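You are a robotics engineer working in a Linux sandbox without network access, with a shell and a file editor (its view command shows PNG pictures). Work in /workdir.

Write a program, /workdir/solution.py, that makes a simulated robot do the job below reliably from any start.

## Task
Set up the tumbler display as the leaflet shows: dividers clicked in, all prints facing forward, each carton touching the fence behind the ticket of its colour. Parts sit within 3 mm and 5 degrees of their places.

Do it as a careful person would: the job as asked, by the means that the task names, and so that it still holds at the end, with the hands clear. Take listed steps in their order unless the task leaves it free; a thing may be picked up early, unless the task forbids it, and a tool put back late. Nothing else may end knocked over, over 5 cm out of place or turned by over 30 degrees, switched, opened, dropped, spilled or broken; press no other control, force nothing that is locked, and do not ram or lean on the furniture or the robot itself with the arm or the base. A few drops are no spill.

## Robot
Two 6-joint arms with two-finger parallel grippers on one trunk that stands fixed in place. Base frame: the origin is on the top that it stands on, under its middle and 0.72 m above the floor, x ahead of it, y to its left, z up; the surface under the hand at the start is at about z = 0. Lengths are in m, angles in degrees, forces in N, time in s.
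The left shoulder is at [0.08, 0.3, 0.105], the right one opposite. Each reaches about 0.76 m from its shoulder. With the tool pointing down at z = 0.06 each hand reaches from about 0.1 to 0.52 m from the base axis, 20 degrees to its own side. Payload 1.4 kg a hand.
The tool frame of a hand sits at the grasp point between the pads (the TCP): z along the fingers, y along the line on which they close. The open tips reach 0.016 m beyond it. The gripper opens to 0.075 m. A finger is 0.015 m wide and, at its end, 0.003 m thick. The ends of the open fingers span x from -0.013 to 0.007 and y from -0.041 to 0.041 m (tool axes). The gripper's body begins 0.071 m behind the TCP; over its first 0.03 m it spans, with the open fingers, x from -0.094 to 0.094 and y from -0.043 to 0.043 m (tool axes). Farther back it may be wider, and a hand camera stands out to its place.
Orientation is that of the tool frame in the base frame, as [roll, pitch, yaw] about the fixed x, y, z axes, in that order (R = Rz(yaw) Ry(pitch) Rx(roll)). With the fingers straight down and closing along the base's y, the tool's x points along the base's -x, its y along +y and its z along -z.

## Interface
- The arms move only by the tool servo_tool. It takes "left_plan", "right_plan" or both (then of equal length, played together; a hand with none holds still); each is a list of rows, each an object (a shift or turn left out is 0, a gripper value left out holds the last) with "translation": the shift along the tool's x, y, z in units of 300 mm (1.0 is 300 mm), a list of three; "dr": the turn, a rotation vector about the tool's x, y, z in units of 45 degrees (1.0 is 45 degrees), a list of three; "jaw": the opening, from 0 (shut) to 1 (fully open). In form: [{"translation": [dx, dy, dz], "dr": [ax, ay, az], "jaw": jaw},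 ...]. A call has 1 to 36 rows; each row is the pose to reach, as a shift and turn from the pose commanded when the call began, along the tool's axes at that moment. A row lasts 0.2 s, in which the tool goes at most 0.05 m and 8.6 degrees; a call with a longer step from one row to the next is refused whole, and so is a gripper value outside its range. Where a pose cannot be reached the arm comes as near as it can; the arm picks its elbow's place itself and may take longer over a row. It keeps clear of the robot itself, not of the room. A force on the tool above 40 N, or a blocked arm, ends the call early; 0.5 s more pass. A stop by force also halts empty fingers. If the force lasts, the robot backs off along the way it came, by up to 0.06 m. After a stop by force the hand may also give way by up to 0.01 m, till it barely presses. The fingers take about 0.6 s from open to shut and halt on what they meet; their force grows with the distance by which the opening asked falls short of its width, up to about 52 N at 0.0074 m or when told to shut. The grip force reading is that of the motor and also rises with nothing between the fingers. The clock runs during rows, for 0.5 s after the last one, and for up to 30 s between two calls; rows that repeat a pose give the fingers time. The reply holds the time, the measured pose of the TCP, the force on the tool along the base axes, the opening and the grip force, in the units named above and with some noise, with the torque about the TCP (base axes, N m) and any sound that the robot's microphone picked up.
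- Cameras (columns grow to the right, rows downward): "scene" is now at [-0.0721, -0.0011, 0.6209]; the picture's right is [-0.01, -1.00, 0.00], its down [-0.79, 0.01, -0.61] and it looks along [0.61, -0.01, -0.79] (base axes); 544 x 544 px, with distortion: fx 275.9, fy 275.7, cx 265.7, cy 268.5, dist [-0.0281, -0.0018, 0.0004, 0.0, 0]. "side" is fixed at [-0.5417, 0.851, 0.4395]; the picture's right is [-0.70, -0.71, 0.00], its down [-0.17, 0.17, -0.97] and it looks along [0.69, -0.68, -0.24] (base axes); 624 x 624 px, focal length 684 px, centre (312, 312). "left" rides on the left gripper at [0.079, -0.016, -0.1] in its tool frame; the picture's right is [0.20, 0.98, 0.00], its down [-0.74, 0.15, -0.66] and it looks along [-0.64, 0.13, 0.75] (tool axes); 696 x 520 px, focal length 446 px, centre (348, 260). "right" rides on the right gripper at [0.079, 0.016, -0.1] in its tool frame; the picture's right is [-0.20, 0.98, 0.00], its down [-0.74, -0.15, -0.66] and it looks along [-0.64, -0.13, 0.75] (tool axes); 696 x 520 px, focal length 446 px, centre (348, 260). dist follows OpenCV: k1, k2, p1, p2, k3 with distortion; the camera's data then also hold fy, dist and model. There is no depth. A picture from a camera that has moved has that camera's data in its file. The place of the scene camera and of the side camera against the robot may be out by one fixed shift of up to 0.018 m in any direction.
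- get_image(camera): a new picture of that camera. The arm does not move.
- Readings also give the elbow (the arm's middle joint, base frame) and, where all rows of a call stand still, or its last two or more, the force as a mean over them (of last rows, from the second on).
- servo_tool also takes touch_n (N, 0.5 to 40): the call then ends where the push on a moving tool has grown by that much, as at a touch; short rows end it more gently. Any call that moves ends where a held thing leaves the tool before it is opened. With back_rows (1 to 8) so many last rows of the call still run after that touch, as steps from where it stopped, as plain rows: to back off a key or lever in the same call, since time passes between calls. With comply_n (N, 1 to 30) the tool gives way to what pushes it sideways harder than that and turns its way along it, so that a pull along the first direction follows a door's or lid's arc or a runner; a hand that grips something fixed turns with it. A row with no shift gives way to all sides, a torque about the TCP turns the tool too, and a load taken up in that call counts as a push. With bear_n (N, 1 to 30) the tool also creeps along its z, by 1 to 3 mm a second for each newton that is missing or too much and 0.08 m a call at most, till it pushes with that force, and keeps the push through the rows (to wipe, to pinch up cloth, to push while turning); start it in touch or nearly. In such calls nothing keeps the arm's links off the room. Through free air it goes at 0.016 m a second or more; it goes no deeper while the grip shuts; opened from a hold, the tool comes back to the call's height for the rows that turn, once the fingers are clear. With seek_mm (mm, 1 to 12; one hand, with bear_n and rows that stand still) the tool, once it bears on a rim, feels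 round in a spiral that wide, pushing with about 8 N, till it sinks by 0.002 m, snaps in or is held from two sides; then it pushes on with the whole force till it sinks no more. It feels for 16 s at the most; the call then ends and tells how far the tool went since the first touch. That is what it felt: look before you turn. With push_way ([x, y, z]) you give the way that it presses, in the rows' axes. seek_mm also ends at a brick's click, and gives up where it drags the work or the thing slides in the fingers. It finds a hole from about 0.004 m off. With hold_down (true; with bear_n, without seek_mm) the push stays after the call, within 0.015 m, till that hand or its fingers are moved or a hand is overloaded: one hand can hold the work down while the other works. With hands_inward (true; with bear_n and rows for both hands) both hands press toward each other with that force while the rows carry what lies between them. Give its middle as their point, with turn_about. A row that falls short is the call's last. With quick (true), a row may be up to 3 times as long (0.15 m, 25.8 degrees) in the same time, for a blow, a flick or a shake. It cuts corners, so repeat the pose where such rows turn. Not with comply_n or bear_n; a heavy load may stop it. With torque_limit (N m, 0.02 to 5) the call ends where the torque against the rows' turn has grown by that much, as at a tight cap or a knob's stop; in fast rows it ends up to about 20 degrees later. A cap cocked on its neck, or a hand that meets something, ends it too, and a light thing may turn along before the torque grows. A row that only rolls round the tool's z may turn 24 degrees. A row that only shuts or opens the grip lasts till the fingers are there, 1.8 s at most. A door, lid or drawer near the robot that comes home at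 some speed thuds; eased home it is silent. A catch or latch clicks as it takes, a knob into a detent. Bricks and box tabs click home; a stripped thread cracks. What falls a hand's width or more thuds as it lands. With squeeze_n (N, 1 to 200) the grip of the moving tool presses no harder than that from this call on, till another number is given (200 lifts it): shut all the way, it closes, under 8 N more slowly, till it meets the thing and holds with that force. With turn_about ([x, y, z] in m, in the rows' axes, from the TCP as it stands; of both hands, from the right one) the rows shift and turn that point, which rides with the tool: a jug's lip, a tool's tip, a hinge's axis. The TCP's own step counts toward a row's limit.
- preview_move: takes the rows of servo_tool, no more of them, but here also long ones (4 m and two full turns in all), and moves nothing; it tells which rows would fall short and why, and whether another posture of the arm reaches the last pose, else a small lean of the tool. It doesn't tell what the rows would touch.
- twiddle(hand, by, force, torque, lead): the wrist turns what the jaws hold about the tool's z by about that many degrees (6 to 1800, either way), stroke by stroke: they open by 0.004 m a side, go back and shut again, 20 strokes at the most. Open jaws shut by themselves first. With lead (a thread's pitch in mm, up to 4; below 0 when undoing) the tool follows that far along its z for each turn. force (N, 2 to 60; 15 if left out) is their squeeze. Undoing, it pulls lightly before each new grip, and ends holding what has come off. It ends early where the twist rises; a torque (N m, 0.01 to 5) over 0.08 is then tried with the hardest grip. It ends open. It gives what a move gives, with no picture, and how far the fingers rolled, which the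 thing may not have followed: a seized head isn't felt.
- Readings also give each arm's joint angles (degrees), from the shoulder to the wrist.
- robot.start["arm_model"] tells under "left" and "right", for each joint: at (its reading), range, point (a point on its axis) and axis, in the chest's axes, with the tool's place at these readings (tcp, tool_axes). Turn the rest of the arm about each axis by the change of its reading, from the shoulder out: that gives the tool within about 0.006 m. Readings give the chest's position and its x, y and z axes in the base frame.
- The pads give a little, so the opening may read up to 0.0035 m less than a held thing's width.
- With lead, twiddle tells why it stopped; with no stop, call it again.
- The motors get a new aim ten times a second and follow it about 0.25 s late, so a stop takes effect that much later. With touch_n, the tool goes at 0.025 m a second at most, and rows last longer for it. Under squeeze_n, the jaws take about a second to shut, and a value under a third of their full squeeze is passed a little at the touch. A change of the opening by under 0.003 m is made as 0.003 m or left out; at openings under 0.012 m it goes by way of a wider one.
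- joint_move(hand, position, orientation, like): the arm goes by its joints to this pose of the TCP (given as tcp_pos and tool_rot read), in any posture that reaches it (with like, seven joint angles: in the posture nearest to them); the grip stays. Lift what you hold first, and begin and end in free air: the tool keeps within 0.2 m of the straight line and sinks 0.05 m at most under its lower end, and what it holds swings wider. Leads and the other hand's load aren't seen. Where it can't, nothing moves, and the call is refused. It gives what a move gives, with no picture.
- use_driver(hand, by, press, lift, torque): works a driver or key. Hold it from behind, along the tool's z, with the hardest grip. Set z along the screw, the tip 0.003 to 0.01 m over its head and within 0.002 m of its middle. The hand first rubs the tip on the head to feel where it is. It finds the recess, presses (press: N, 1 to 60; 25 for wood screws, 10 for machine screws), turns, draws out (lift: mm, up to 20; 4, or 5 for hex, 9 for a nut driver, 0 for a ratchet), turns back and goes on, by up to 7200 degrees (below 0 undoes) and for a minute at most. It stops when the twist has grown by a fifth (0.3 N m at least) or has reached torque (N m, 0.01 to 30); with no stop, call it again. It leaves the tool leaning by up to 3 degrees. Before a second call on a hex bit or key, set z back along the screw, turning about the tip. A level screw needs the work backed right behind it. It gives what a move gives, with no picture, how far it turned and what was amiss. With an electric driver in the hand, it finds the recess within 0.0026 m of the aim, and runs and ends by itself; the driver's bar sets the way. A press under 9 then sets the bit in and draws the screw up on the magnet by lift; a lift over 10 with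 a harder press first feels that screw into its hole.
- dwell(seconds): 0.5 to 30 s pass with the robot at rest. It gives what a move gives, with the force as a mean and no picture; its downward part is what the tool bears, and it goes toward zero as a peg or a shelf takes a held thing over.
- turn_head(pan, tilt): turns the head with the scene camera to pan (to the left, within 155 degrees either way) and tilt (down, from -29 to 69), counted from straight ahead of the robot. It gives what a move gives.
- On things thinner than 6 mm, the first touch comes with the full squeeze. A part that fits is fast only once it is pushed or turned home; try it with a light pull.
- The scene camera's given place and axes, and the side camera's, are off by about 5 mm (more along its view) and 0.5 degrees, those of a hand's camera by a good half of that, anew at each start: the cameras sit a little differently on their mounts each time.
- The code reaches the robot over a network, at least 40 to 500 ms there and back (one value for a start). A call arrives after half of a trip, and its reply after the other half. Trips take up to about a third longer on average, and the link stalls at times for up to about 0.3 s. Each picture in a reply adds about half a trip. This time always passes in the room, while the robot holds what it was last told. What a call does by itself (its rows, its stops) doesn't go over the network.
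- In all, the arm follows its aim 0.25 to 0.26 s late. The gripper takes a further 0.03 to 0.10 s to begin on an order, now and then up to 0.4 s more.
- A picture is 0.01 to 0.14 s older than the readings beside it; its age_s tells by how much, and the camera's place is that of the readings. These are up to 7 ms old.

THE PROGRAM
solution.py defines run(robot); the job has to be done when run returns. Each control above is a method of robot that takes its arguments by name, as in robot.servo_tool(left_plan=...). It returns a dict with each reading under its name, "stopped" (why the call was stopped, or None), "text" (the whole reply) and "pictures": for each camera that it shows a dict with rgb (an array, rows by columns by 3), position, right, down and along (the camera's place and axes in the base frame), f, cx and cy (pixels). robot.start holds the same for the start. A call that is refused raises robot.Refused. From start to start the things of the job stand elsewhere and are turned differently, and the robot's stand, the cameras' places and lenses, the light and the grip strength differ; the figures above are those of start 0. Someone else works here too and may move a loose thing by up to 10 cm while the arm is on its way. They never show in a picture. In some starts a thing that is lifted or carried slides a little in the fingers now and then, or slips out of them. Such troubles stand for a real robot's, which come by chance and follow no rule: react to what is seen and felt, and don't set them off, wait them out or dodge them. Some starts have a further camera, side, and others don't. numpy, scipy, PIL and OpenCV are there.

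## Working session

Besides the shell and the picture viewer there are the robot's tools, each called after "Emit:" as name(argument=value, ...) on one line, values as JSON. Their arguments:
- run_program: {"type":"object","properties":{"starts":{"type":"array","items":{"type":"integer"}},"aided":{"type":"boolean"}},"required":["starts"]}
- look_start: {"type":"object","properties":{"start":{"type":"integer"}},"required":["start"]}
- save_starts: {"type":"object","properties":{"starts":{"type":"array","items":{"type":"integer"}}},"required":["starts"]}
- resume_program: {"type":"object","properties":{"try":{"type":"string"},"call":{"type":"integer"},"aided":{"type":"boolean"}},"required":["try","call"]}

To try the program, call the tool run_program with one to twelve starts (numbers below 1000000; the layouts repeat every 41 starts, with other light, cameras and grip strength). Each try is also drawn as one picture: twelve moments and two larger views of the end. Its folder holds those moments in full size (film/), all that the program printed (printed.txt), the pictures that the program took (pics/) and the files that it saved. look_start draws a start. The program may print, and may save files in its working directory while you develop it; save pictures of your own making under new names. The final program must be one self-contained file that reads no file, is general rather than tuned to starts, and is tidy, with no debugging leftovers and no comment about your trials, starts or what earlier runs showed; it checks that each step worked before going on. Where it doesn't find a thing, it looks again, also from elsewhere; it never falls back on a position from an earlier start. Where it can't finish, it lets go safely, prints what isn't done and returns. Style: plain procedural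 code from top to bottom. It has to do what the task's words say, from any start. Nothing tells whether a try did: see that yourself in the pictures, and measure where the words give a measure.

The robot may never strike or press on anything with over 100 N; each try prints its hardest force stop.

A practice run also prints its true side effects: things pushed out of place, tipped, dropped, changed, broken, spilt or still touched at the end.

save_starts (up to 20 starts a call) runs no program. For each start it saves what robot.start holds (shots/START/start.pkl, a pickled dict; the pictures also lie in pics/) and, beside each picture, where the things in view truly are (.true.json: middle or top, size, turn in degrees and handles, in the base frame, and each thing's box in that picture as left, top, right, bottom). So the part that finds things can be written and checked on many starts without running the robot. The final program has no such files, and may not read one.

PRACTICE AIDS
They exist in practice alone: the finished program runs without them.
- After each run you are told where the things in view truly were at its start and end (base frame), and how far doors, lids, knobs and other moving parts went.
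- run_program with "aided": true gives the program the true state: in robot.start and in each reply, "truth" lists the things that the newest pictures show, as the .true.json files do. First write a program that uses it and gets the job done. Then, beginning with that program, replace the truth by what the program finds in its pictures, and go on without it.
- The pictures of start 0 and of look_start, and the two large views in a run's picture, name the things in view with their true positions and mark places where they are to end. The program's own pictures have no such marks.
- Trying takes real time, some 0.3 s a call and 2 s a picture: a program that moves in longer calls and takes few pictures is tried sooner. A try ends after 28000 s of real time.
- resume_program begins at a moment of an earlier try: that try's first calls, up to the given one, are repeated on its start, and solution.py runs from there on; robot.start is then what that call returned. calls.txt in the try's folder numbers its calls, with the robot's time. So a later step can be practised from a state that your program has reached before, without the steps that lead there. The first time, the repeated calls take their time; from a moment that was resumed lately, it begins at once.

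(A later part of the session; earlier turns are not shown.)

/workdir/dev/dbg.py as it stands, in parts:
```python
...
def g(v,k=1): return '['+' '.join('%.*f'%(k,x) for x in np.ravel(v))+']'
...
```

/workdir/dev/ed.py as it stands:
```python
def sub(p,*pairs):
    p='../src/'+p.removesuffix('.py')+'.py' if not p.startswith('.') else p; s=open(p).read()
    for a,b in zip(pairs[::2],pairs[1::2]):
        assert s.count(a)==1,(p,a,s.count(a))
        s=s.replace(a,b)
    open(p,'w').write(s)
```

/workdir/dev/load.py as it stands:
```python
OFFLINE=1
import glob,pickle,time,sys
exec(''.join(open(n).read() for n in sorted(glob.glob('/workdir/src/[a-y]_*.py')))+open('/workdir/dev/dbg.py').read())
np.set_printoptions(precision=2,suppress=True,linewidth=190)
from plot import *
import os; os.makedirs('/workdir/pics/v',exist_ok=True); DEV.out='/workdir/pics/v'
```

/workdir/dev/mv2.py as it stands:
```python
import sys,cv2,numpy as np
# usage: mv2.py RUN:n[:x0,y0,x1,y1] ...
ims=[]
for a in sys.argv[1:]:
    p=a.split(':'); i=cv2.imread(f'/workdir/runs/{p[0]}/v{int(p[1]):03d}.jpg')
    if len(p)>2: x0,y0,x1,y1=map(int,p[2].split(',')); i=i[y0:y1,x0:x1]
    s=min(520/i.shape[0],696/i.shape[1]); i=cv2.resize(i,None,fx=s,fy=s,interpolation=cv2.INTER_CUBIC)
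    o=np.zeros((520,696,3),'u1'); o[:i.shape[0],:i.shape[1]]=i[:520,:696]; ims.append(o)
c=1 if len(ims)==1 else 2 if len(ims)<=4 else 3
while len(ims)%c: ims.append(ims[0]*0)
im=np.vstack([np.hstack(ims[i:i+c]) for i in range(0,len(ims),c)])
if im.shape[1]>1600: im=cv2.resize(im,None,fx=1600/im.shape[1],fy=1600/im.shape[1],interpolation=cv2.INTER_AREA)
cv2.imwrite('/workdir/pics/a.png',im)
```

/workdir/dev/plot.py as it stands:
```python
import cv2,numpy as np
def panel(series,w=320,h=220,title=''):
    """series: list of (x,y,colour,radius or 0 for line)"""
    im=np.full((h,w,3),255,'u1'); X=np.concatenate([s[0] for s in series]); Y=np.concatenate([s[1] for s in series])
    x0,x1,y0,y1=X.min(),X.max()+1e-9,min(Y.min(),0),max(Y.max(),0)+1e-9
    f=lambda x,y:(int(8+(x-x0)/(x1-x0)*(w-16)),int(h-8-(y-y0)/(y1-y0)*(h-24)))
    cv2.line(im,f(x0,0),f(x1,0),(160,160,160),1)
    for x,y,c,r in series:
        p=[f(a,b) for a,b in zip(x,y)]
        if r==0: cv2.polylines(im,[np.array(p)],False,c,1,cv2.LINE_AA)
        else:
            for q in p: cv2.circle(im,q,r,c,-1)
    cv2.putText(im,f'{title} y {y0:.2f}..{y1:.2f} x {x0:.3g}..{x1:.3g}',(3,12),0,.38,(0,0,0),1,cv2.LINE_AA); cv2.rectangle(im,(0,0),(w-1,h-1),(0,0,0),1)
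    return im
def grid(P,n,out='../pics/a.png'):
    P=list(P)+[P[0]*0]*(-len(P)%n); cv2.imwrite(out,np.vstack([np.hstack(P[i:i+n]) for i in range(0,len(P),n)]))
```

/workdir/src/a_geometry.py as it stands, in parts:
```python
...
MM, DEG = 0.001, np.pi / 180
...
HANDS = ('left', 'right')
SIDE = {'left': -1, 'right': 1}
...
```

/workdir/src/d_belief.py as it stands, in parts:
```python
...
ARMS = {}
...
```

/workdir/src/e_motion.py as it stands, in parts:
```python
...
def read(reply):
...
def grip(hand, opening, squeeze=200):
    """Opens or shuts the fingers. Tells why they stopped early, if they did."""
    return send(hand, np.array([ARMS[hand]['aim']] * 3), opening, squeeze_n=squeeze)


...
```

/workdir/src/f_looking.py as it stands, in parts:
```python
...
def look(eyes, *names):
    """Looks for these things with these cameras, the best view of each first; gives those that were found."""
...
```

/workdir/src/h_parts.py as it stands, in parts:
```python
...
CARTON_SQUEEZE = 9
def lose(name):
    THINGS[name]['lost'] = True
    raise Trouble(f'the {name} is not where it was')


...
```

```bash
cd /workdir/dev; cat > an52.py <<'E'
exec(open('load.py').read())
log=pickle.load(open('../runs/039_start278/log.pkl','rb'))
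for i,l in enumerate(log):
    r=l[-1]
    if r['stopped'] and 'force' in r['stopped']:
        for m in log[i-4:i+2]:
            r=m[-1]; h=m[1]; print(i,h,m[4],m[5],len(m[2]),r[h+'_tcp_pos'],r[h+'_gripper_width'],r[h+'_gripper_force'],r[h+'_contact_force'],r[h+'_joint angles'],(r['stopped'] or '')[:60])
        print()
E
python3 an52.py; python3 mv2.py 039_start278:156 039_start278:157 039_start278:197 039_start251:127
```

```text
266 left None {} 18 [0.4486, 0.1255, 0.092] 0.0224 0.0 [0.6, -0.5, -0.1] [18.5, 21.7, 0.0, 87.5, 53.2, 62.2, -65.7] 
266 left None {} 8 [0.4324, 0.1141, 0.0734] 0.0224 0.0 [-3.3, 0.7, -1.8] [20.9, 21.8, 0.0, 91.1, 51.9, 62.4, -68.2] 
266 left None {} 5 [0.4331, 0.103, 0.0591] 0.0224 0.1 [-0.6, 0.3, 0.8] [22.3, 22.8, 0.0, 93.4, 47.4, 62.5, -66.8] 
266 left None {} 5 [0.4333, 0.0913, 0.0422] 0.0224 0.0 [0.4, 1.2, 3.7] [23.7, 24.3, 0.0, 95.3, 42.9, 62.8, -65.2] 
266 left 0 {'squeeze_n': 200} 4 [0.4327, 0.0926, 0.0425] 0.0244 0.2 [2.2, -1.5, 1.2] [23.6, 24.2, 0.0, 95.2, 43.3, 62.7, -65.3] stopped in row 1 (left hand): the force on the tool passed i
266 left 0.022 {'squeeze_n': 200} 4 [0.4324, 0.0916, 0.0425] 0.0216 0.0 [0.7, -0.7, -0.2] [23.8, 24.3, 0.0, 95.2, 43.3, 62.7, -65.1] 
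```

View /workdir/pics/a.png

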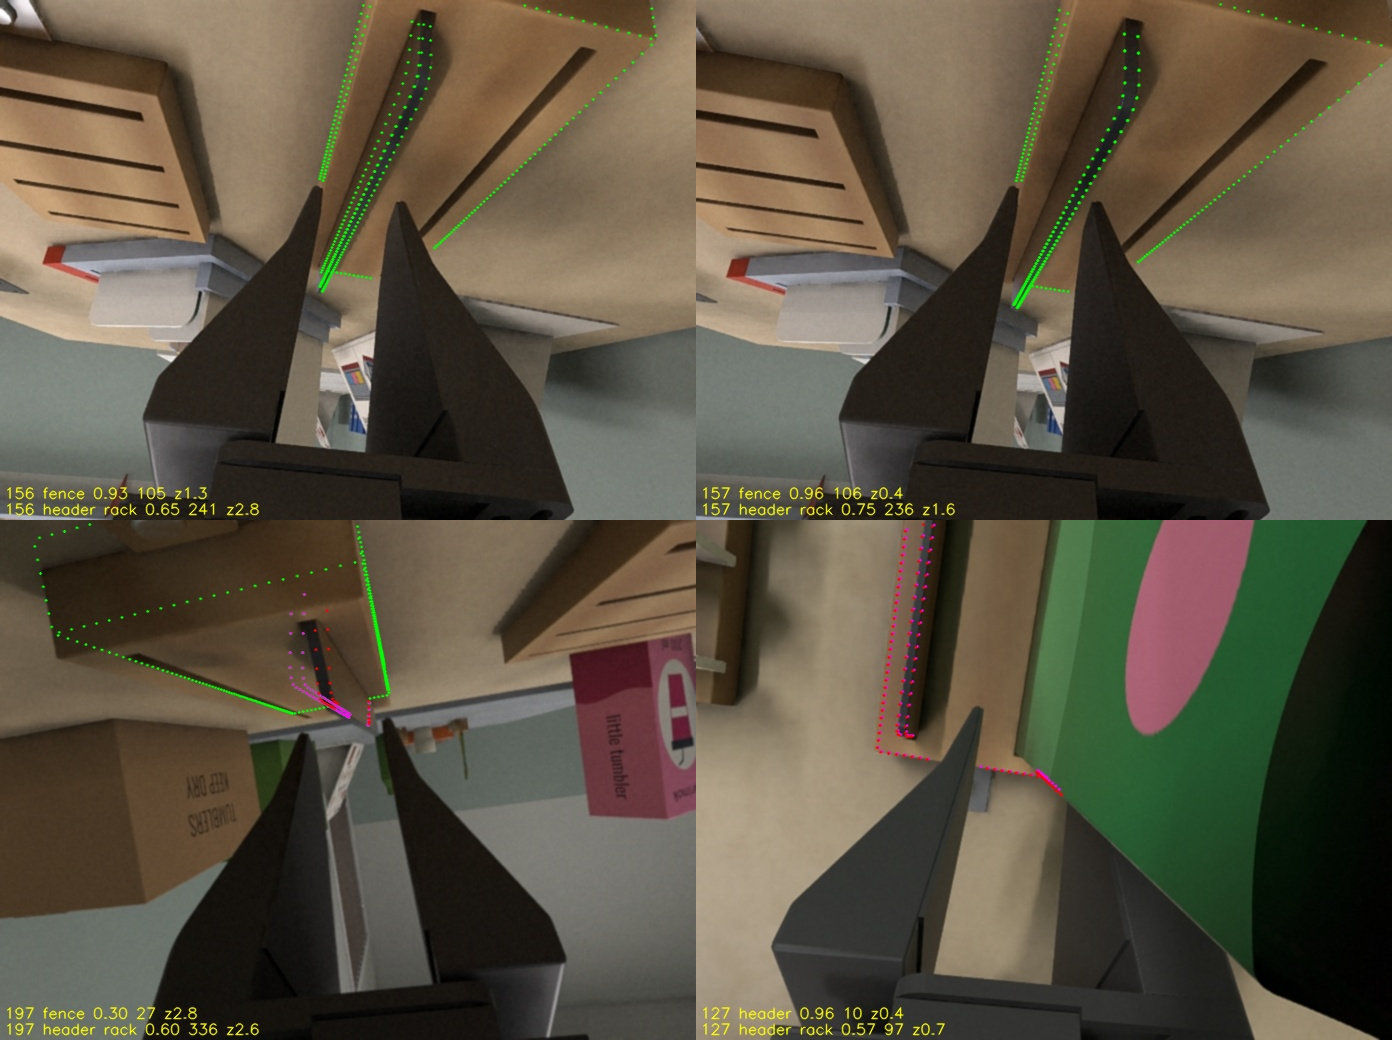

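```bash
cd /workdir/dev; python3 - <<'E'
from ed import sub
sub('h_parts', """        if name not in look([hand], *[base] * bool(base), name):
            lose(name)
        ARMS""", """        if name not in look([hand], *[base] * bool(base), name) and (ahead or not base):
            lose(name)
        ARMS""",
"""    stop = grip(hand, 0, CARTON_SQUEEZE if kind == 'carton' else 200)
""", """    stop = all(grip(hand, 0, CARTON_SQUEEZE if kind == 'carton' else 200) for _ in range(2))
""")
E
sed -n 838,925p ../runs/039_start279/out.txt | grep -v 'travel\|settle\|watch' | cut -c1-210
```

```text
    v252 right ticket 2 ok 0.95/53 z=0.4 [0.2 0.0 -0.1 | -0.1 -0.2 -0.1]
    v253 left  ticket 2 MISS 0.00/0 z=0.0 [-0.0 -0.0 -0.0 | 0.0 -0.0 0.0]
  offset [-12.7 -3.4 44.2 | 16.7 7.4 1.2] sd [1.4 0.4 1.6 | 0.5 0.8 0.4] [array([-1.1, -0.9,  0.2])]
  TRUE ticket 2 in deck [-75.5 -84.9 72.0] believed [-76.0 -84.7 72.2] tilt 19 yaw 2 [0.05, 0.094]
    v254 right deck ok 0.81/74 z=0.9 [-0.9 0.0 -0.0 | 0.4 0.0 -0.0]
    v255 left  deck MISS 0.59/114 z=0.5 [0.5 0.4 -0.0 | 0.0 -0.2 0.0]
    v256 right ticket 2 ok 0.97/53 z=0.3 [0.1 -0.0 0.1 | -0.1 -0.1 0.0]
    v257 left  ticket 2 MISS 0.00/0 z=0.0 [0.0 0.0 0.0 | 0.0 0.0 0.0]
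  offset [-9.3 6.1 23.1 | 16.8 6.9 1.1] sd [1.3 0.2 1.5 | 0.4 0.8 0.3] [array([0.8, 1.6, 0.6])]
  TRUE ticket 2 in deck [-73.3 -75.3 51.0] believed [-72.8 -75.3 51.0] tilt 19 yaw 2 [0.029, 0.072]
  feel [0 0 -1] from [-10.3 3.3 23.1] to [-9.1 1.8 29.3] held 3
    trail 27.4/0.0 29.6/0.5 29.3/1.0
  feel [0 -1 0] from [-3.5 -2.4 20.5] to [-7.6 -6.2 27.7] free 1
    trail -6.2,27.7/0.0
    v258 right deck ok 0.79/70 z=1.1 [-0.4 -1.2 -0.5 | 0.0 -0.0 0.1]
    v259 left  deck MISS 0.58/113 z=0.4 [0.4 0.2 0.1 | -0.0 -0.2 0.0]
    v260 right ticket 2 ok 0.94/53 z=0.1 [-0.0 -0.0 -0.1 | -0.0 0.0 -0.0]
    v261 left  ticket 2 MISS 0.00/0 z=0.0 [-0.0 -0.0 0.0 | -0.0 0.0 0.0]
  offset [-13.5 -7.1 30.9 | 15.8 7.9 0.6] sd [1.2 0.3 1.5 | 0.4 0.9 0.3] [array([-1.9, -5.7, -2.1])]
  TRUE ticket 2 in deck [-77.0 -88.2 58.0] believed [-76.6 -88.0 59.2] tilt 19 yaw 2 [0.036, 0.08]
    v262 right deck ok 0.87/71 z=1.1 [-0.1 0.9 0.6 | 0.3 -0.0 -0.1]
    v263 left  deck ok 0.60/113 z=0.3 [0.3 0.2 -0.0 | 0.0 -0.1 0.0]
    v264 right ticket 2 ok 0.96/53 z=0.1 [-0.0 0.0 -0.1 | -0.0 -0.1 0.0]
    v265 left  ticket 2 MISS 0.00/0 z=0.0 [0.0 0.0 0.0 | 0.0 -0.0 0.0]
  offset [-10.3 1.0 25.1 | 16.4 7.7 0.9] sd [1.2 0.3 1.5 | 0.4 0.9 0.3] [array([0.2, 0.8, 0.6])]
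  TRUE ticket 2 in deck [-73.7 -80.2 53.0] believed [-73.6 -80.2 53.3] tilt 20 yaw 2 [0.031, 0.074]
  feel [0 0 -1] from [-11.0 4.7 21.8] to [-7.1 2.8 25.5] held 3
    trail 25.2/0.0 25.6/0.5 25.5/1.0
  feel [0 -1 0] from [-1.6 1.0 18.6] to [-6.6 -6.6 24.8] free 2
    trail -3.3,25.0/0.0 -6.6,24.8/0.0
    v266 right deck ok 0.82/73 z=0.9 [-0.6 -0.9 -0.2 | 0.0 0.0 0.1]
    v267 left  deck ok 0.61/112 z=0.4 [0.2 0.2 -0.1 | 0.0 -0.1 -0.0]
    v268 right ticket 2 ok 0.94/53 z=0.1 [-0.1 0.0 -0.2 | -0.0 -0.0 -0.0]
    v269 left  ticket 2 MISS 0.00/0 z=0.0 [0.0 0.0 0.0 | -0.0 -0.0 -0.0]
  offset [-10.4 -5.5 29.4 | 16.5 7.4 1.4] sd [1.1 0.3 1.5 | 0.4 0.9 0.3] [array([-1.1, -6.2, -1.3])]
  TRUE ticket 2 in deck [-74.4 -86.6 56.0] believed [-73.7 -86.8 57.4] tilt 20 yaw 3 [0.035, 0.078]
    v270 right deck ok 0.88/77 z=1.5 [0.2 1.5 0.5 | 0.3 0.1 -0.1]
    v271 left  deck ok 0.62/112 z=0.2 [0.1 0.1 0.0 | 0.0 -0.1 0.0]
    v272 right ticket 2 ok 0.97/53 z=0.2 [-0.0 0.0 -0.2 | -0.0 -0.2 0.0]
    v273 left  ticket 2 MISS 0.00/0 z=0.0 [-0.0 -0.0 0.0 | 0.0 -0.0 -0.0]
  offset [-8.8 -0.6 22.9 | 16.7 7.1 1.4] sd [1.0 0.2 1.5 | 0.4 0.9 0.3] [array([-1.6, -6.6, -1.1])]
  TRUE ticket 2 in deck [-72.1 -82.8 50.0] believed [-72.2 -82.1 50.8] tilt 20 yaw 3 [0.028, 0.072]
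  feel [0 0 -1] from [-10.0 0.5 20.7] to [-9.6 1.8 22.7] held 3
    trail 22.5/0.0 22.9/0.5 22.7/1.0
  feel [0 -1 0] from [-3.4 0.2 13.8] to [-6.9 -6.1 19.9] free 3
    trail -2.2,20.0/0.0 -4.1,19.8/0.0 -6.1,19.9/0.0
    v274 right deck ok 0.84/68 z=0.5 [0.0 -0.2 -0.1 | 0.1 -0.0 -0.0]
    v275 left  deck MISS 0.59/112 z=0.4 [0.1 0.0 0.1 | 0.0 -0.1 0.0]
    v276 right ticket 2 ok 0.96/53 z=0.2 [-0.1 0.0 -0.1 | -0.0 0.0 -0.0]
    v277 left  ticket 2 MISS 0.00/0 z=0.0 [0.0 0.0 0.0 | 0.0 -0.0 0.0]
  offset [-13.4 -5.3 30.3 | 16.1 7.8 0.8] sd [1.1 0.3 1.6 | 0.4 0.9 0.3] [array([-1.1, -1.1, -0.8])]
  TRUE ticket 2 in deck [-76.6 -86.8 58.0] believed [-76.6 -86.3 58.6] tilt 20 yaw 2 [0.036, 0.08]
    v278 right deck ok 0.85/76 z=0.7 [-0.3 0.7 0.4 | 0.2 0.0 0.0]
    v279 left  deck MISS 0.59/112 z=0.4 [-0.0 -0.1 0.2 | -0.0 -0.0 -0.0]
    v280 right ticket 2 ok 0.96/53 z=0.2 [-0.1 0.0 -0.1 | 0.0 -0.0 0.0]
    v281 left  ticket 2 MISS 0.00/0 z=0.0 [0.0 0.0 0.0 | 0.0 -0.0 -0.0]
  offset [-11.6 5.8 22.4 | 16.7 7.8 0.9] sd [1.1 0.2 1.6 | 0.4 0.9 0.3] [array([1.1, 2.2, 1.6])]
  TRUE ticket 2 in deck [-74.9 -76.3 50.0] believed [-74.8 -75.5 50.6] tilt 21 yaw 2 [0.028, 0.072]
  feel [0 0 -1] from [-10.9 5.6 23.0] to [-8.6 4.3 13.1] held 12
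    trail 25.4/0.0 25.0/0.5 22.6/1.0 21.3/1.0 20.5/1.0 18.6/1.0 17.4/1.0 16.6/1.0 14.8/1.0 14.1/1.0 13.3/1.0 13.1/1.0
  feel [0 -1 0] from [-7.6 3.9 11.4] to [-4.3 -1.2 7.5] held 3
    trail 1.9,13.7/0.0 -0.1,12.8/0.0 -1.2,7.5/-3.5
  feel [1 0 0] from [-4.3 -1.2 7.5] to [9.0 -0.1 12.1] free 11
    trail -6.4,10.3/0.0 -4.2,11.0/0.5 -3.2,10.7/0.5 -1.8,10.0/0.5 -0.1,9.8/0.5 0.9,9.4/0.5 1.0,9.6/0.5 1.6,10.4/1.0 2.1,11.2/1.5 5.4,11.8/2.0 9.0,12.1/1.6
  felt [8.8 -0.3 0.8] top [-8.6 4.3 2.1] False
RAISE 1 the ticket 2 does not find its slot @ set_up persist do_step set_in insert_ticket find_slot call 821
Trouble: the ticket 2 does not find its slot
```

```bash
cd /workdir/dev; grep -n '^PLAN\|^RAISE\|^DONE\|^PUT\|ways\|deck ease' ../runs/039_start279/out.txt | sed -n '28,70p' | cut -c1-150; sed -n 838,868p ../runs/039_start279/out.txt | grep 'travel\|settle\|watch' | cut -c1-150; cat > an53.py <<'E'
exec(open('load.py').read())
log=pickle.load(open('../runs/039_start279/log.pkl','rb'))
calls=[l for l in open('../runs/039_start279/calls.txt')]
n=sum('servo' in l for l in calls[:822])
for m in log[n-75:n-55]:
    r=m[-1]; h=m[1]; print(h,len(m[2]),'aim',g(m[2][-1]/DEG),'aim-q',g((m[2][-1]-m[3])/DEG),r[h+'_tcp_pos'],r[h+'_contact_force'],[x[:150] for x in r['text'].splitlines() if 'short' in x or 'reach' in x])
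E
python3 an53.py
```

```text
533:DONE yellow carton [-1.4 1.5 0.1 | 0.3 -0.1 0.9]
538:  deck ease [1.00 1.00 0.83 0.83 0.83] 1.0
555:PLAN pink carton 0 0.8993176473546078 right [0.0 0.0 104.0 | -173.9 0.0 46.6]
620:DONE pink carton [0.2 0.5 0.1 | 0.1 -0.2 -0.1]
624:  deck ease [1.00 0.83 0.83 0.83] 1.0
640:PLAN blue carton 66 0.9081632653061225 right [0.0 0.0 104.0 | -173.9 0.0 46.6]
720:DONE blue carton [-0.6 0.0 -0.1 | -0.2 -0.1 0.1]
821:  deck ease [0.83 0.83 0.83] 1.0
822:PLAN ticket 2 -66 0.9567733248671503 right [0.0 0.0 35.4 | -178.5 0.0 23.5]
832:  ways [9.1 13.3] 1 -1 [2.4 3.5]
923:RAISE 1 the ticket 2 does not find its slot @ set_up persist do_step set_in insert_ticket find_slot call 821
931:  ways [10.2 14.2] 1 -1 [2.4 3.5]
1019:RAISE 2 the ticket 2 does not find its slot @ set_up persist do_step set_in insert_ticket find_slot call 905
1027:  ways [9.8 13.9] 1 -1 [2.4 3.5]
1115:RAISE 3 the ticket 2 does not find its slot @ set_up persist do_step set_in insert_ticket find_slot call 988
1123:PUT BACK ticket 2
1124:  ways [16.2 17.6] -1 -1 [2.4 3.5]
1290:  deck ease [0.83 0.83 0.83] 1.0
1291:PLAN ticket 2 -66 0.8981642399116125 right [0.0 0.0 34.7 | -176.5 0.0 35.1]
1301:  ways [12.9 11.9] -1 -1 [2.4 3.5]
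1392:RAISE 4 the ticket 2 does not find its slot @ set_up persist do_step set_in insert_ticket find_slot call 1237
1401:  ways [12.9 12.4] -1 -1 [2.4 3.5]
1499:DONE ticket 2 [-0.1 -0.2 2.0 | 5.0 0.2 0.1]
1502:  deck ease [0.87 0.87] 1.0
1503:PLAN ticket 3 0 0.9052948266921865 right [0.0 0.0 36.2 | -179.6 0.0 11.8]
1512:  ways [10.5 12.3] 1 -1 [2.4 3.5]
1583:DONE ticket 3 [-0.2 -0.0 0.7 | 1.9 -0.3 0.0]
1586:  deck ease [0.89] 1.0
1587:PLAN ticket 1 66 0.9287173434696778 right [0.0 0.0 35.4 | -178.5 0.0 23.5]
1597:  ways [12.2 11.4] -1 -1 [2.4 3.5]
1681:DONE ticket 1 [-0.5 -0.1 1.3 | 2.4 -0.2 -0.1]
    settle [4.6 4.6 2.7] [0.00 0.00 0.00 0.00 0.00 0.00]
    settle [3.5 4.2 0.9] [0.16 -0.56 0.80 -0.29 -0.01 0.27]
    settle [2.3 3.8 2.0] [0.21 -0.80 0.80 -0.48 -0.21 0.23]
    settle [1.0 3.4 3.8] [0.27 -0.80 0.80 -0.31 -0.19 0.20]
    settle [2.5 4.7 5.0] [0.21 -0.80 0.80 -0.49 -0.21 0.25]
right 8 aim [63.5 32.3 78.9 46.9 18.1 -1.5] aim-q [-0.8 -1.1 7.3 -5.9 0.2 -0.7] [0.3136, 0.0894, 0.067] [0.8, 1.6, 0.6] []
right 4 aim [64.0 32.2 79.4 46.1 18.6 -1.2] aim-q [0.6 -1.1 2.6 -1.8 0.6 0.6] [0.314, 0.0916, 0.0648] [1.2, 1.4, 1.0] []
right 4 aim [64.1 31.6 80.2 45.8 18.6 -0.9] aim-q [0.5 -1.6 2.7 -0.9 0.1 0.8] [0.313, 0.0913, 0.0629] [0.8, 0.4, 0.3] []
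right 4 aim [64.2 31.4 80.2 45.6 18.0 -1.1] aim-q [0.4 -1.9 2.5 -0.9 -0.7 0.2] [0.3118, 0.0906, 0.0642] [-1.8, -4.3, -2.1] []
right 3 aim [64.3 31.4 80.2 46.1 18.1 -1.2] aim-q [0.5 -1.2 1.6 0.1 -0.3 0.1] [0.3104, 0.0904, 0.0659] [0.8, 2.1, 1.0] []
right 3 aim [64.1 31.4 80.2 45.6 18.0 -1.0] aim-q [0.1 -1.1 1.8 -0.9 -0.4 0.4] [0.3119, 0.0914, 0.0673] [1.0, 1.8, 0.3] []
right 3 aim [64.1 31.3 79.3 46.6 18.0 -1.0] aim-q [0.3 -1.2 1.2 0.2 -0.5 0.3] [0.3117, 0.0918, 0.0716] [-0.1, -2.8, -1.4] []
right 2 aim [64.1 31.5 78.6 47.5 17.8 -0.9] aim-q [0.2 -1.1 1.5 0.1 -0.6 0.5] [0.3106, 0.0913, 0.0737] [-1.2, -3.8, -1.7] []
right 2 aim [64.1 31.9 78.2 48.1 17.7 -0.8] aim-q [0.2 -0.7 1.9 -0.4 -0.5 0.6] [0.3104, 0.0914, 0.0734] [0.2, -1.1, 0.0] []
right 5 aim [64.1 32.7 79.0 48.4 16.9 -0.5] aim-q [0.3 0.0 2.6 -0.1 -1.0 0.9] [0.3049, 0.0895, 0.0641] [-1.0, -4.6, 0.4] []
right 7 aim [65.2 31.8 77.8 48.6 18.3 0.2] aim-q [1.2 -1.8 1.3 -0.7 1.1 0.9] [0.3033, 0.0946, 0.0717] [2.4, 5.8, 0.6] []
right 3 aim [65.0 32.8 77.0 48.3 17.8 0.4] aim-q [0.2 -0.5 1.5 -1.3 -0.4 0.4] [0.304, 0.1004, 0.0747] [-1.9, -5.7, -2.1] []
right 7 aim [64.0 31.8 79.6 46.1 18.4 -1.4] aim-q [-0.8 -1.7 5.0 -3.1 0.5 -1.4] [0.3098, 0.0932, 0.0695] [0.2, 0.8, 0.6] []
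right 4 aim [64.0 31.6 80.1 45.4 18.7 -1.4] aim-q [-0.1 -1.4 3.1 -2.0 0.3 -0.3] [0.3106, 0.0927, 0.0647] [0.4, 1.6, 0.9] []
right 4 aim [63.9 31.6 80.1 45.8 19.0 -1.6] aim-q [-0.1 -1.2 1.9 -0.2 0.5 -0.3] [0.3122, 0.092, 0.0662] [0.4, 1.3, -0.1] []
right 4 aim [63.9 31.6 80.1 45.9 19.1 -1.1] aim-q [0.0 -1.1 2.0 -0.2 0.5 0.6] [0.3122, 0.0905, 0.0672] [0.4, 1.0, -0.4] []
right 4 aim [63.9 31.8 80.1 45.4 18.6 -1.4] aim-q [-0.0 -0.8 2.0 -1.0 -0.5 0.0] [0.3134, 0.0922, 0.0671] [-2.9, -5.7, -1.3] []
right 4 aim [64.1 31.6 80.1 45.3 18.5 -1.7] aim-q [0.2 -1.2 2.3 -0.9 -0.4 -0.3] [0.3129, 0.0919, 0.0658] [2.3, 7.2, 0.1] []
right 3 aim [64.2 31.5 79.4 46.4 18.6 -1.5] aim-q [0.3 -1.2 1.0 0.7 -0.1 0.1] [0.3114, 0.0918, 0.069] [-0.1, 0.8, -0.7] []
right 2 aim [64.2 31.7 78.9 47.2 18.4 -1.2] aim-q [0.1 -0.9 1.4 0.2 -0.4 0.4] [0.3106, 0.0909, 0.0693] [-0.6, 1.0, -0.2] []
```

```bash
cd /workdir/dev; sed -n 823,838p ../runs/039_start279/out.txt | cut -c1-150; sed -n 924,935p ../runs/039_start279/out.txt | cut -c1-150;  sed -n 1301,1306p ../runs/039_start279/out.txt | cut -c1-150; python3 mv2.py 039_start279:254 039_start279:255 039_start279:282 039_start279:287
```

```text
    travel right 1 gap [87 81 81 66 17] [17.1] [4 -11 125 66 -15 -88] [0]
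    v246 right ticket rack ok 0.90/203 z=0.6 [-2.0 0.3 -0.8 | 0.0 0.2 0.1]
    travel right 3 gap [34 29 25 21 17] [17.1] [4 -11 125 66 -15 -88] [0]
    v247 right ticket rack ok 0.87/228 z=0.8 [-0.6 0.1 -0.1 | 0.0 0.2 -0.1]
    v247 right ticket 2 ok 0.85/71 z=0.6 [0.1 -0.3 0.1 | -0.5 0.0 0.1]
    v248 right ticket rack ok 0.88/231 z=1.4 [-1.4 0.4 0.1 | 0.1 0.2 0.2]
    v248 right ticket 2 ok 0.92/71 z=0.4 [-0.0 -0.1 0.0 | -0.1 -0.0 0.0]
  gripped 0.002 [-4.0 0.0 -0.2 | 0.4 -0.4 0.1]
    v249 right ticket 2 ok 0.94/53 z=0.6 [0.7 0.1 -0.1 | 0.1 -1.1 -0.0]
  ways [9.1 13.3] 1 -1 [2.4 3.5]
    travel right 2 gap [14 79 116 59 18] [13.8] [66 32 74 51 18 -1] [0]
    watch left ('ticket 2', 'deck') 1 [40.18]
    travel left 0 gap [56 100 122 123 85] [56.4] [12 -17 96 79 13 98] [0]
    v250 right deck ok 0.77/66 z=1.7 [0.9 8.0 2.5 | 0.6 -0.2 -0.2]
    v251 left  deck ok 0.64/123 z=1.7 [0.1 -1.4 -12.8 | -1.1 0.5 -0.5]
    v252 right ticket 2 ok 0.95/53 z=0.4 [0.2 0.0 -0.1 | -0.1 -0.2 -0.1]
Trouble: the ticket 2 does not find its slot
    travel left 0 gap [114 123 121 95 52] [51.9] [25 -30 72 48 0 0] [0]
    travel right 2 gap [23 80 127 65 52] [23.2] [-25 -30 72 48 0 0] [0]
    v282 scene deck ok 0.75/396 z=0.1 [-0.0 0.0 -0.0 | 0.0 0.0 -0.0]
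    v282 scene leaflet stand ok 0.92/526 z=0.1 [0.0 0.0 -0.0 | -0.0 -0.0 -0.0]
    v283 scene deck ok 0.75/396 z=0.1 [-0.0 0.0 -0.0 | 0.0 0.0 -0.0]
    v283 scene leaflet stand ok 0.92/526 z=0.1 [0.0 0.0 -0.0 | -0.0 -0.0 -0.0]
  ways [10.2 14.2] 1 -1 [2.4 3.5]
    travel right 1 gap [48 125 73 89 18] [18.2] [66 32 75 50 18 -1] [0]
    watch left ('ticket 2', 'deck') 9 [13.23 13.50 14.33]
    travel left 0 gap [52 94 122 98 61] [52.1] [2 -16 90 78 28 90] [0]
    v284 left  deck ok 0.61/317 z=1.1 [-1.8 -0.1 2.5 | 0.6 0.2 0.2]
  ways [12.9 11.9] -1 -1 [2.4 3.5]
    travel right 1 gap [13 55 66 61 18] [12.9] [65 41 60 64 18 1] [0]
    watch left ('ticket 2', 'deck') 2 [21.59 35.92]
    travel left 0 gap [51 112 123 102 63] [50.5] [13 -9 100 79 21 96] [0]
    v379 left  deck ok 0.61/136 z=1.2 [4.9 -0.4 5.0 | 0.0 -1.3 0.8]
    v380 right deck ok 0.70/78 z=2.1 [0.2 10.5 2.8 | 0.7 -0.1 -0.2]
```

View /workdir/pics/a.png

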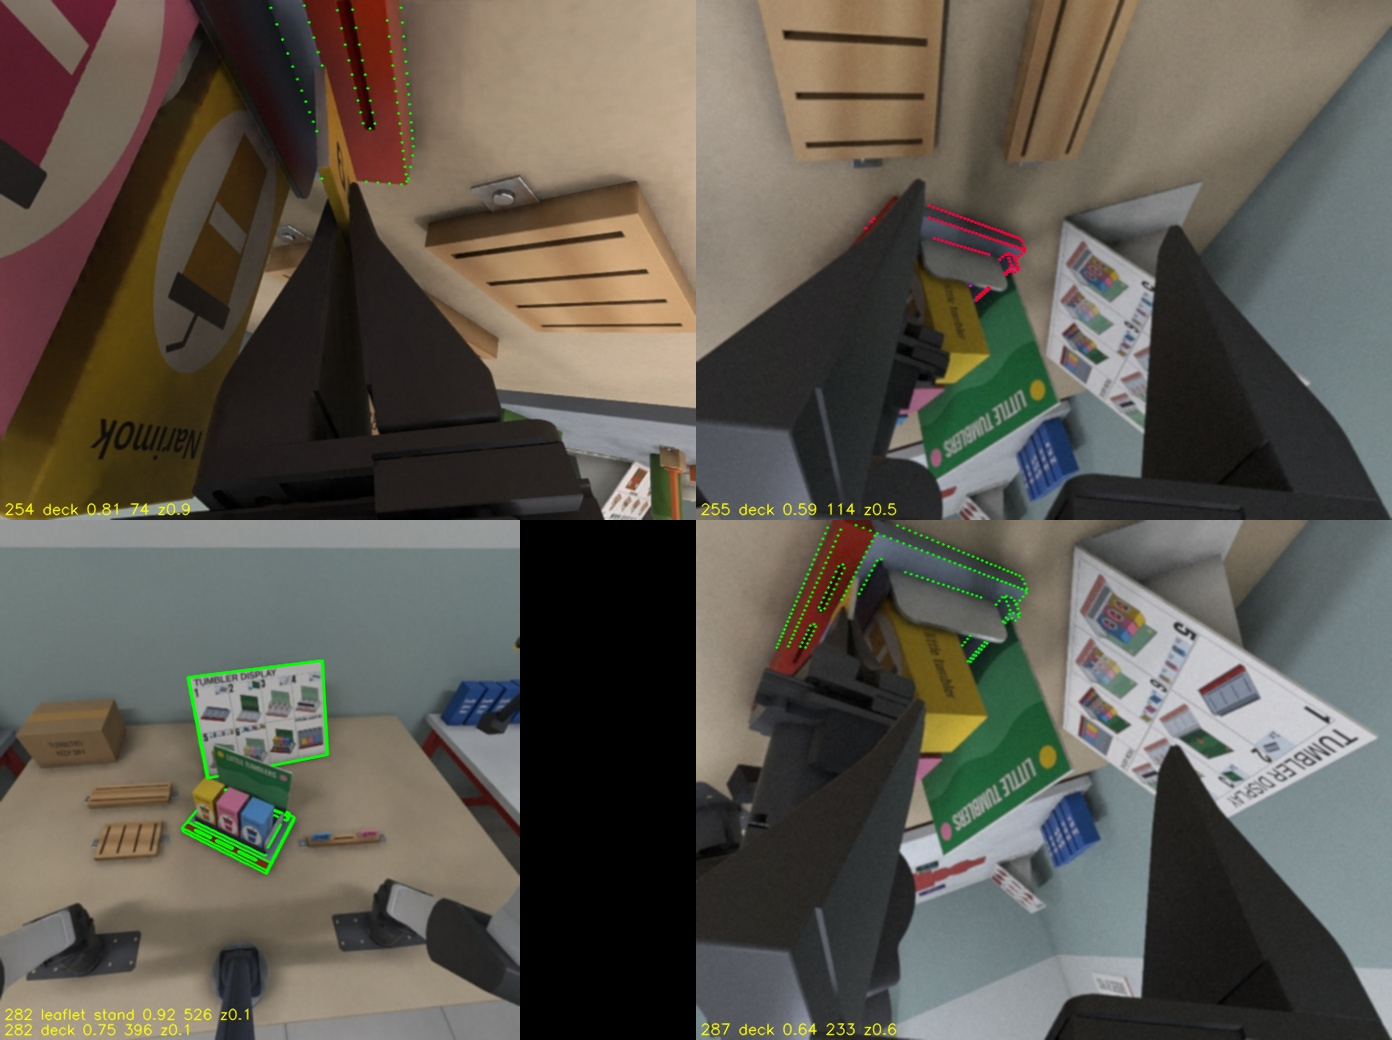

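```bash
cd /workdir/dev; cat > an53.py <<'E'
exec(open('load.py').read())
log=pickle.load(open('../runs/039_start279/log.pkl','rb'))
calls=[l for l in open('../runs/039_start279/calls.txt')]
n=sum('servo' in l for l in calls[:822])
def q_of(r,h):
    q=(np.array(r[h+'_joint angles'])[[0,1,3,4,5,6]]-(0,0,0,0,90,0)); q[[0,4,5]]*=SIDE[h]; return q
for i in list(range(n-82,n-70))+list(range(n-24,n+12,4))+list(range(n+20,n+130,12))+list(range(n+240,len(log),25)):
    m=log[i]; r=m[-1]; h=m[1]; print(i,h,len(m[2]),'aim',g(m[2][-1]/DEG,0),'aim-q',g(m[2][-1]/DEG-q_of(r,h)),r[h+'_tcp_pos'],r[h+'_contact_force'])
print(log[n-73][-1]['text'])
E
python3 an53.py
```

```text
525 right 3 aim [3 -11 126 66 -15 -88] aim-q [-0.9 0.2 0.7 0.0 0.1 -1.3] [0.2723, -0.285, 0.0727] [0.8, 1.4, 2.4]
526 right 5 aim [4 -10 129 62 -15 -86] aim-q [-0.6 0.4 0.5 0.2 0.3 -0.7] [0.2718, -0.2812, 0.0554] [0.6, -0.9, -0.7]
527 right 5 aim [5 -9 133 57 -16 -85] aim-q [-0.6 0.3 0.4 0.2 0.2 -0.8] [0.2711, -0.2749, 0.0382] [0.4, -1.2, 1.5]
528 right 4 aim [5 -9 133 57 -16 -85] aim-q [-0.6 0.3 0.4 -0.3 0.2 -0.8] [0.2693, -0.2752, 0.038] [0.6, -0.2, 1.5]
529 right 7 aim [6 -12 125 66 -16 -84] aim-q [-0.7 -0.6 0.7 0.3 -0.3 -1.1] [0.2733, -0.2718, 0.0754] [0.6, -0.3, -0.3]
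530 right 27 aim [64 32 75 52 18 -0] aim-q [-0.1 -1.1 2.9 -1.2 -0.3 0.4] [0.3072, 0.0961, 0.0887] [0.7, 2.1, 0.7]
531 left 18 aim [10 -17 96 76 14 97] aim-q [-0.6 -0.4 0.8 -0.1 -0.2 0.0] [0.3366, 0.3538, 0.2443] [0.7, -1.3, 1.9]
532 right 8 aim [64 32 79 47 18 -2] aim-q [0.0 -0.9 2.1 -0.9 -0.0 0.2] [0.3136, 0.0894, 0.067] [0.8, 1.6, 0.6]
533 right 4 aim [64 32 79 46 19 -1] aim-q [0.3 -1.1 2.1 -0.7 0.1 0.4] [0.314, 0.0916, 0.0648] [1.2, 1.4, 1.0]
534 right 4 aim [64 32 80 46 19 -1] aim-q [0.3 -1.7 2.4 -0.6 -0.1 0.4] [0.313, 0.0913, 0.0629] [0.8, 0.4, 0.3]
535 right 4 aim [64 31 80 46 18 -1] aim-q [0.4 -1.3 1.7 -0.4 -0.4 0.2] [0.3118, 0.0906, 0.0642] [-1.8, -4.3, -2.1]
536 right 3 aim [64 31 80 46 18 -1] aim-q [0.3 -1.1 1.8 -0.3 -0.4 0.2] [0.3104, 0.0904, 0.0659] [0.8, 2.1, 1.0]
583 right 2 aim [64 32 81 45 19 -1] aim-q [0.0 -0.9 2.2 -1.0 -0.4 0.3] [0.3113, 0.0904, 0.0614] [1.5, 3.6, 0.2]
587 right 2 aim [64 32 82 44 19 -1] aim-q [0.0 -0.8 2.2 -1.0 -0.4 0.3] [0.3112, 0.0903, 0.0573] [-1.5, -2.5, -0.2]
591 right 3 aim [65 32 81 44 19 -1] aim-q [0.3 -0.5 1.3 -0.2 0.1 0.5] [0.3075, 0.0917, 0.0569] [-0.4, -0.1, 0.5]
595 right 3 aim [65 32 83 44 20 -0] aim-q [0.3 -1.5 2.7 -1.3 -0.3 0.2] [0.3051, 0.0889, 0.0544] [0.1, -0.4, -0.5]
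599 right 2 aim [65 30 84 44 20 -0] aim-q [0.4 -1.3 2.1 -0.4 -0.1 0.2] [0.3024, 0.0853, 0.0534] [1.0, 1.9, -0.3]
603 right 2 aim [65 30 86 45 20 -0] aim-q [0.3 -0.9 2.3 0.5 -0.3 0.4] [0.2989, 0.0784, 0.0556] [1.7, 3.1, 1.0]
607 right 5 aim [65 28 78 50 20 -1] aim-q [0.0 -1.4 2.0 -0.8 -0.0 0.1] [0.305, 0.0844, 0.0981] [-1.2, -2.6, -2.3]
611 right 7 aim [64 34 77 48 19 -1] aim-q [0.1 -0.6 2.4 -1.2 -0.6 0.2] [0.3121, 0.093, 0.0688] [-0.2, -0.5, 0.5]
615 right 4 aim [65 32 79 46 19 -1] aim-q [0.2 -1.4 2.6 -1.1 -0.4 0.1] [0.3099, 0.0941, 0.0672] [0.3, 3.1, 0.9]
627 right 6 aim [64 32 79 47 19 -1] aim-q [-0.1 -1.1 1.8 -0.5 -0.0 -0.0] [0.3121, 0.0925, 0.0656] [0.2, 2.0, -0.4]
639 right 6 aim [65 32 79 47 19 -0] aim-q [0.3 -1.5 1.9 -1.0 -0.1 0.1] [0.3057, 0.0913, 0.0602] [-0.3, -0.4, -1.6]
651 right 3 aim [64 33 79 46 19 -1] aim-q [0.1 -1.0 2.1 -0.7 -0.3 0.4] [0.3109, 0.0932, 0.0658] [-2.1, -1.9, -0.3]
663 right 3 aim [64 32 79 46 19 -2] aim-q [-0.1 -1.3 1.8 -0.6 -0.1 -0.1] [0.3133, 0.0921, 0.0684] [2.0, 5.0, -0.4]
675 right 27 aim [64 33 74 51 20 -1] aim-q [0.1 0.2 0.7 -0.1 -0.1 0.2] [0.3111, 0.0916, 0.0881] [0.9, -0.1, 0.9]
687 right 2 aim [64 33 79 47 18 -1] aim-q [-0.0 -0.7 1.7 -0.5 -0.5 0.2] [0.309, 0.093, 0.0633] [0.1, 0.9, 0.9]
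699 right 3 aim [64 32 79 46 19 -1] aim-q [0.2 -1.1 1.9 -0.8 -0.2 0.2] [0.3138, 0.0925, 0.0662] [1.0, 2.2, 0.5]
711 right 4 aim [65 32 79 46 20 -1] aim-q [0.0 -1.3 2.0 -0.7 0.1 0.0] [0.3107, 0.094, 0.0648] [1.8, 5.1, 0.2]
723 right 6 aim [64 32 79 47 19 -1] aim-q [-0.1 -1.1 2.3 -0.9 -0.4 0.1] [0.3136, 0.0916, 0.0669] [-0.6, -2.0, -0.7]
735 right 3 aim [65 33 78 48 19 0] aim-q [0.4 -0.7 1.7 -0.6 0.1 0.7] [0.3041, 0.0951, 0.0655] [-0.4, -0.2, -0.3]
847 right 4 aim [6 -32 148 46 -15 -85] aim-q [-1.1 -0.9 0.6 0.9 -0.3 -1.1] [0.2644, -0.2738, 0.0447] [-0.8, -0.6, -0.5]
872 right 4 aim [64 40 66 59 19 1] aim-q [0.3 -1.6 2.7 -1.0 -0.3 0.2] [0.3143, 0.0938, 0.064] [0.7, 0.8, 0.6]
897 right 6 aim [64 40 65 59 19 1] aim-q [0.1 -1.5 2.3 -0.8 0.0 0.2] [0.3142, 0.095, 0.0648] [1.5, 2.2, -0.7]
922 right 6 aim [65 40 64 62 19 2] aim-q [0.3 -1.9 3.0 -1.3 0.0 0.1] [0.306, 0.0953, 0.068] [-0.7, -4.1, -2.1]
947 right 2 aim [65 43 65 60 18 2] aim-q [0.5 2.0 -1.6 0.6 -2.2 0.7] [0.305, 0.0877, 0.0527] [1.5, -0.1, 3.1]
972 right 4 aim [65 35 79 46 23 -1] aim-q [0.0 0.6 -1.8 1.1 -0.0 0.2] [0.3082, 0.0845, 0.0481] [1.1, 2.3, -0.4]
997 right 4 aim [65 35 79 46 23 -1] aim-q [0.1 0.7 -1.8 1.1 0.1 0.2] [0.3087, 0.0849, 0.0494] [0.3, 0.4, 1.2]
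1022 right 2 aim [65 27 90 53 19 3] aim-q [0.5 1.3 -1.2 0.3 -0.5 0.5] [0.2712, 0.0237, 0.0513] [-1.9, -4.0, 0.8]
1047 right 7 aim [66 34 79 64 25 6] aim-q [-0.2 0.4 -1.9 0.7 -0.3 -0.4] [0.2743, 0.0206, 0.0482] [-0.2, -1.4, 0.1]
1072 right 6 aim [21 -10 124 61 -14 -69] aim-q [0.9 0.5 -1.2 0.2 0.4 1.1] [0.2674, -0.2253, 0.0672] [0.2, 0.0, -1.2]
1097 right 2 aim [66 18 102 55 19 6] aim-q [0.1 1.0 -1.4 0.3 -0.1 0.0] [0.2313, -0.0327, 0.0463] [-1.4, -5.1, -0.1]
1122 right 4 aim [67 12 109 47 22 5] aim-q [-0.1 0.7 -1.5 0.5 -0.0 -0.2] [0.2341, -0.0348, 0.0498] [0.8, 0.3, -0.2]
1147 left 10 aim [-60 -36 143 40 -5 -64] aim-q [-0.5 -0.2 0.2 -0.3 -0.4 0.1] [0.1581, 0.0838, 0.0955] [1.3, 3.3, -1.5]
time: 1116.7
left_tcp_pos: [0.3367, 0.3528, 0.2443]
left_tool_rot: [152.9, 10.1, 88.0]
left_contact_force: [-0.3, -1.1, 0.3]
left_moment: [0.02, -0.01, 0.02]
left_gripper_width: 0.075
left_gripper_force: 0.1
left_joint angles: [-10.8, -16.7, 0.0, 95.4, 76.3, 75.3, -97.1]
left_elbow: [0.005, 0.2901, 0.358]
right_tcp_pos: [0.313, 0.0913, 0.0629]
right_tool_rot: [-160.8, 22.0, -114.9]
right_contact_force: [0.8, 0.4, 0.3]
right_moment: [-0.03, -0.01, -0.02]
right_gripper_width: 0.002
right_gripper_force: 52.6
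right_joint angles: [63.8, 33.3, 0.0, 77.8, 46.4, 108.7, -1.3]
right_elbow: [0.1331, -0.1518, 0.3259]
right joints allow a turn about the tool's z of: [120.0, -120.0]
chest position: [-0.0001, 0.0001, 0.1051]
chest axes: [[1.0, 0.0, 0.0], [0.0, 1.0, 0.0], [0.0, 0.0, 1.0]]
head pan, tilt: [-4.2, 46.3]
```

```bash
cd /workdir/dev; cat > an54.py <<'E'
exec(open('load.py').read())
def q_of(r,h):
    q=(np.array(r[h+'_joint angles'])[[0,1,3,4,5,6]]-(0,0,0,0,90,0)); q[[0,4,5]]*=SIDE[h]; return q
for d in sorted(sum([glob.glob(f'../runs/{a}_*') for a in sys.argv[1:]],[])):
    try: log=pickle.load(open(d+'/log.pkl','rb'))
    except OSError: continue
    out=[]
    for h in HANDS:
        L=[(i,m) for i,m in enumerate(log) if m[1]==h]
        e=[(i,np.abs(m[2][-1]/DEG-q_of(m[-1],h)).max()) for i,m in L if np.abs(m[2][-1]-m[2][0]).max()>35*DEG and m[-1][h+'_gripper_width']>0.06 and not m[-1]['stopped'] and 'short' not in m[-1]['text']]
        ev=[(i,'S' if m[-1]['stopped'] else 's') for i,m in L if m[-1]['stopped'] or 'short' in m[-1]['text']]
        v=np.array([x[1] for x in e])
        out.append(f"{h[0]} n{len(v)} med {np.median(v):.2f} p90 {np.percentile(v,90):.2f} max {v.max():.2f} ev {''.join(x[1] for x in ev)[:12]}")
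    print(d[8:],' | '.join(out))
E
python3 an54.py 039 036 035 034 033 032
```

```text
032_start263 l n11 med 0.62 p90 1.31 max 2.23 ev  | r n16 med 0.45 p90 0.58 max 0.66 ev 
032_start264 l n14 med 0.49 p90 0.77 max 1.17 ev  | r n17 med 0.44 p90 0.70 max 1.13 ev 
033_start263 l n12 med 0.63 p90 1.53 max 2.21 ev  | r n5 med 0.45 p90 0.54 max 0.55 ev S
033_start264 l n14 med 0.52 p90 0.81 max 0.92 ev  | r n7 med 0.41 p90 0.56 max 0.69 ev 
034_start263 l n12 med 0.55 p90 0.74 max 1.11 ev  | r n4 med 0.84 p90 1.74 max 2.09 ev 
035_start266 l n37 med 0.61 p90 1.15 max 2.30 ev  | r n33 med 0.63 p90 1.05 max 2.37 ev 
035_start267 l n42 med 0.64 p90 1.22 max 1.65 ev  | r n31 med 0.59 p90 0.89 max 1.72 ev 
035_start268 l n25 med 0.61 p90 1.18 max 1.37 ev  | r n38 med 0.54 p90 0.95 max 1.53 ev 
035_start269 l n36 med 0.88 p90 1.78 max 2.83 ev  | r n39 med 1.18 p90 2.34 max 5.18 ev S
035_start270 l n52 med 0.62 p90 1.53 max 3.37 ev  | r n69 med 0.79 p90 1.16 max 1.88 ev 
035_start271 l n41 med 0.70 p90 1.30 max 2.10 ev  | r n48 med 0.68 p90 1.18 max 2.94 ev 
036_start272 l n53 med 0.58 p90 1.03 max 1.98 ev  | r n25 med 0.73 p90 1.11 max 2.27 ev 
036_start273 l n36 med 0.59 p90 1.28 max 1.78 ev  | r n34 med 0.77 p90 1.61 max 3.00 ev 
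036_start274 l n42 med 0.61 p90 1.07 max 2.21 ev  | r n36 med 0.57 p90 1.45 max 1.74 ev 
036_start275 l n39 med 0.65 p90 1.28 max 2.51 ev S | r n32 med 0.83 p90 1.71 max 2.46 ev 
036_start276 l n28 med 0.77 p90 1.88 max 2.28 ev  | r n39 med 0.61 p90 0.98 max 3.71 ev 
036_start277 l n46 med 0.66 p90 1.00 max 1.34 ev  | r n46 med 0.70 p90 1.31 max 2.11 ev 
039_start251 l n15 med 0.72 p90 2.03 max 3.17 ev S | r n82 med 0.94 p90 1.48 max 2.76 ev 
039_start252 l n28 med 0.82 p90 1.30 max 1.62 ev  | r n106 med 0.63 p90 1.10 max 2.59 ev 
039_start262 l n40 med 0.69 p90 1.87 max 3.16 ev  | r n31 med 0.77 p90 1.67 max 2.40 ev 
039_start278 l n31 med 0.85 p90 2.20 max 3.32 ev S | r n43 med 0.76 p90 1.36 max 2.42 ev 
039_start279 l n47 med 0.77 p90 1.55 max 2.55 ev  | r n33 med 0.81 p90 2.46 max 4.06 ev 
039_start280 l n49 med 0.88 p90 1.35 max 2.35 ev  | r n47 med 0.87 p90 1.56 max 2.33 ev S
```

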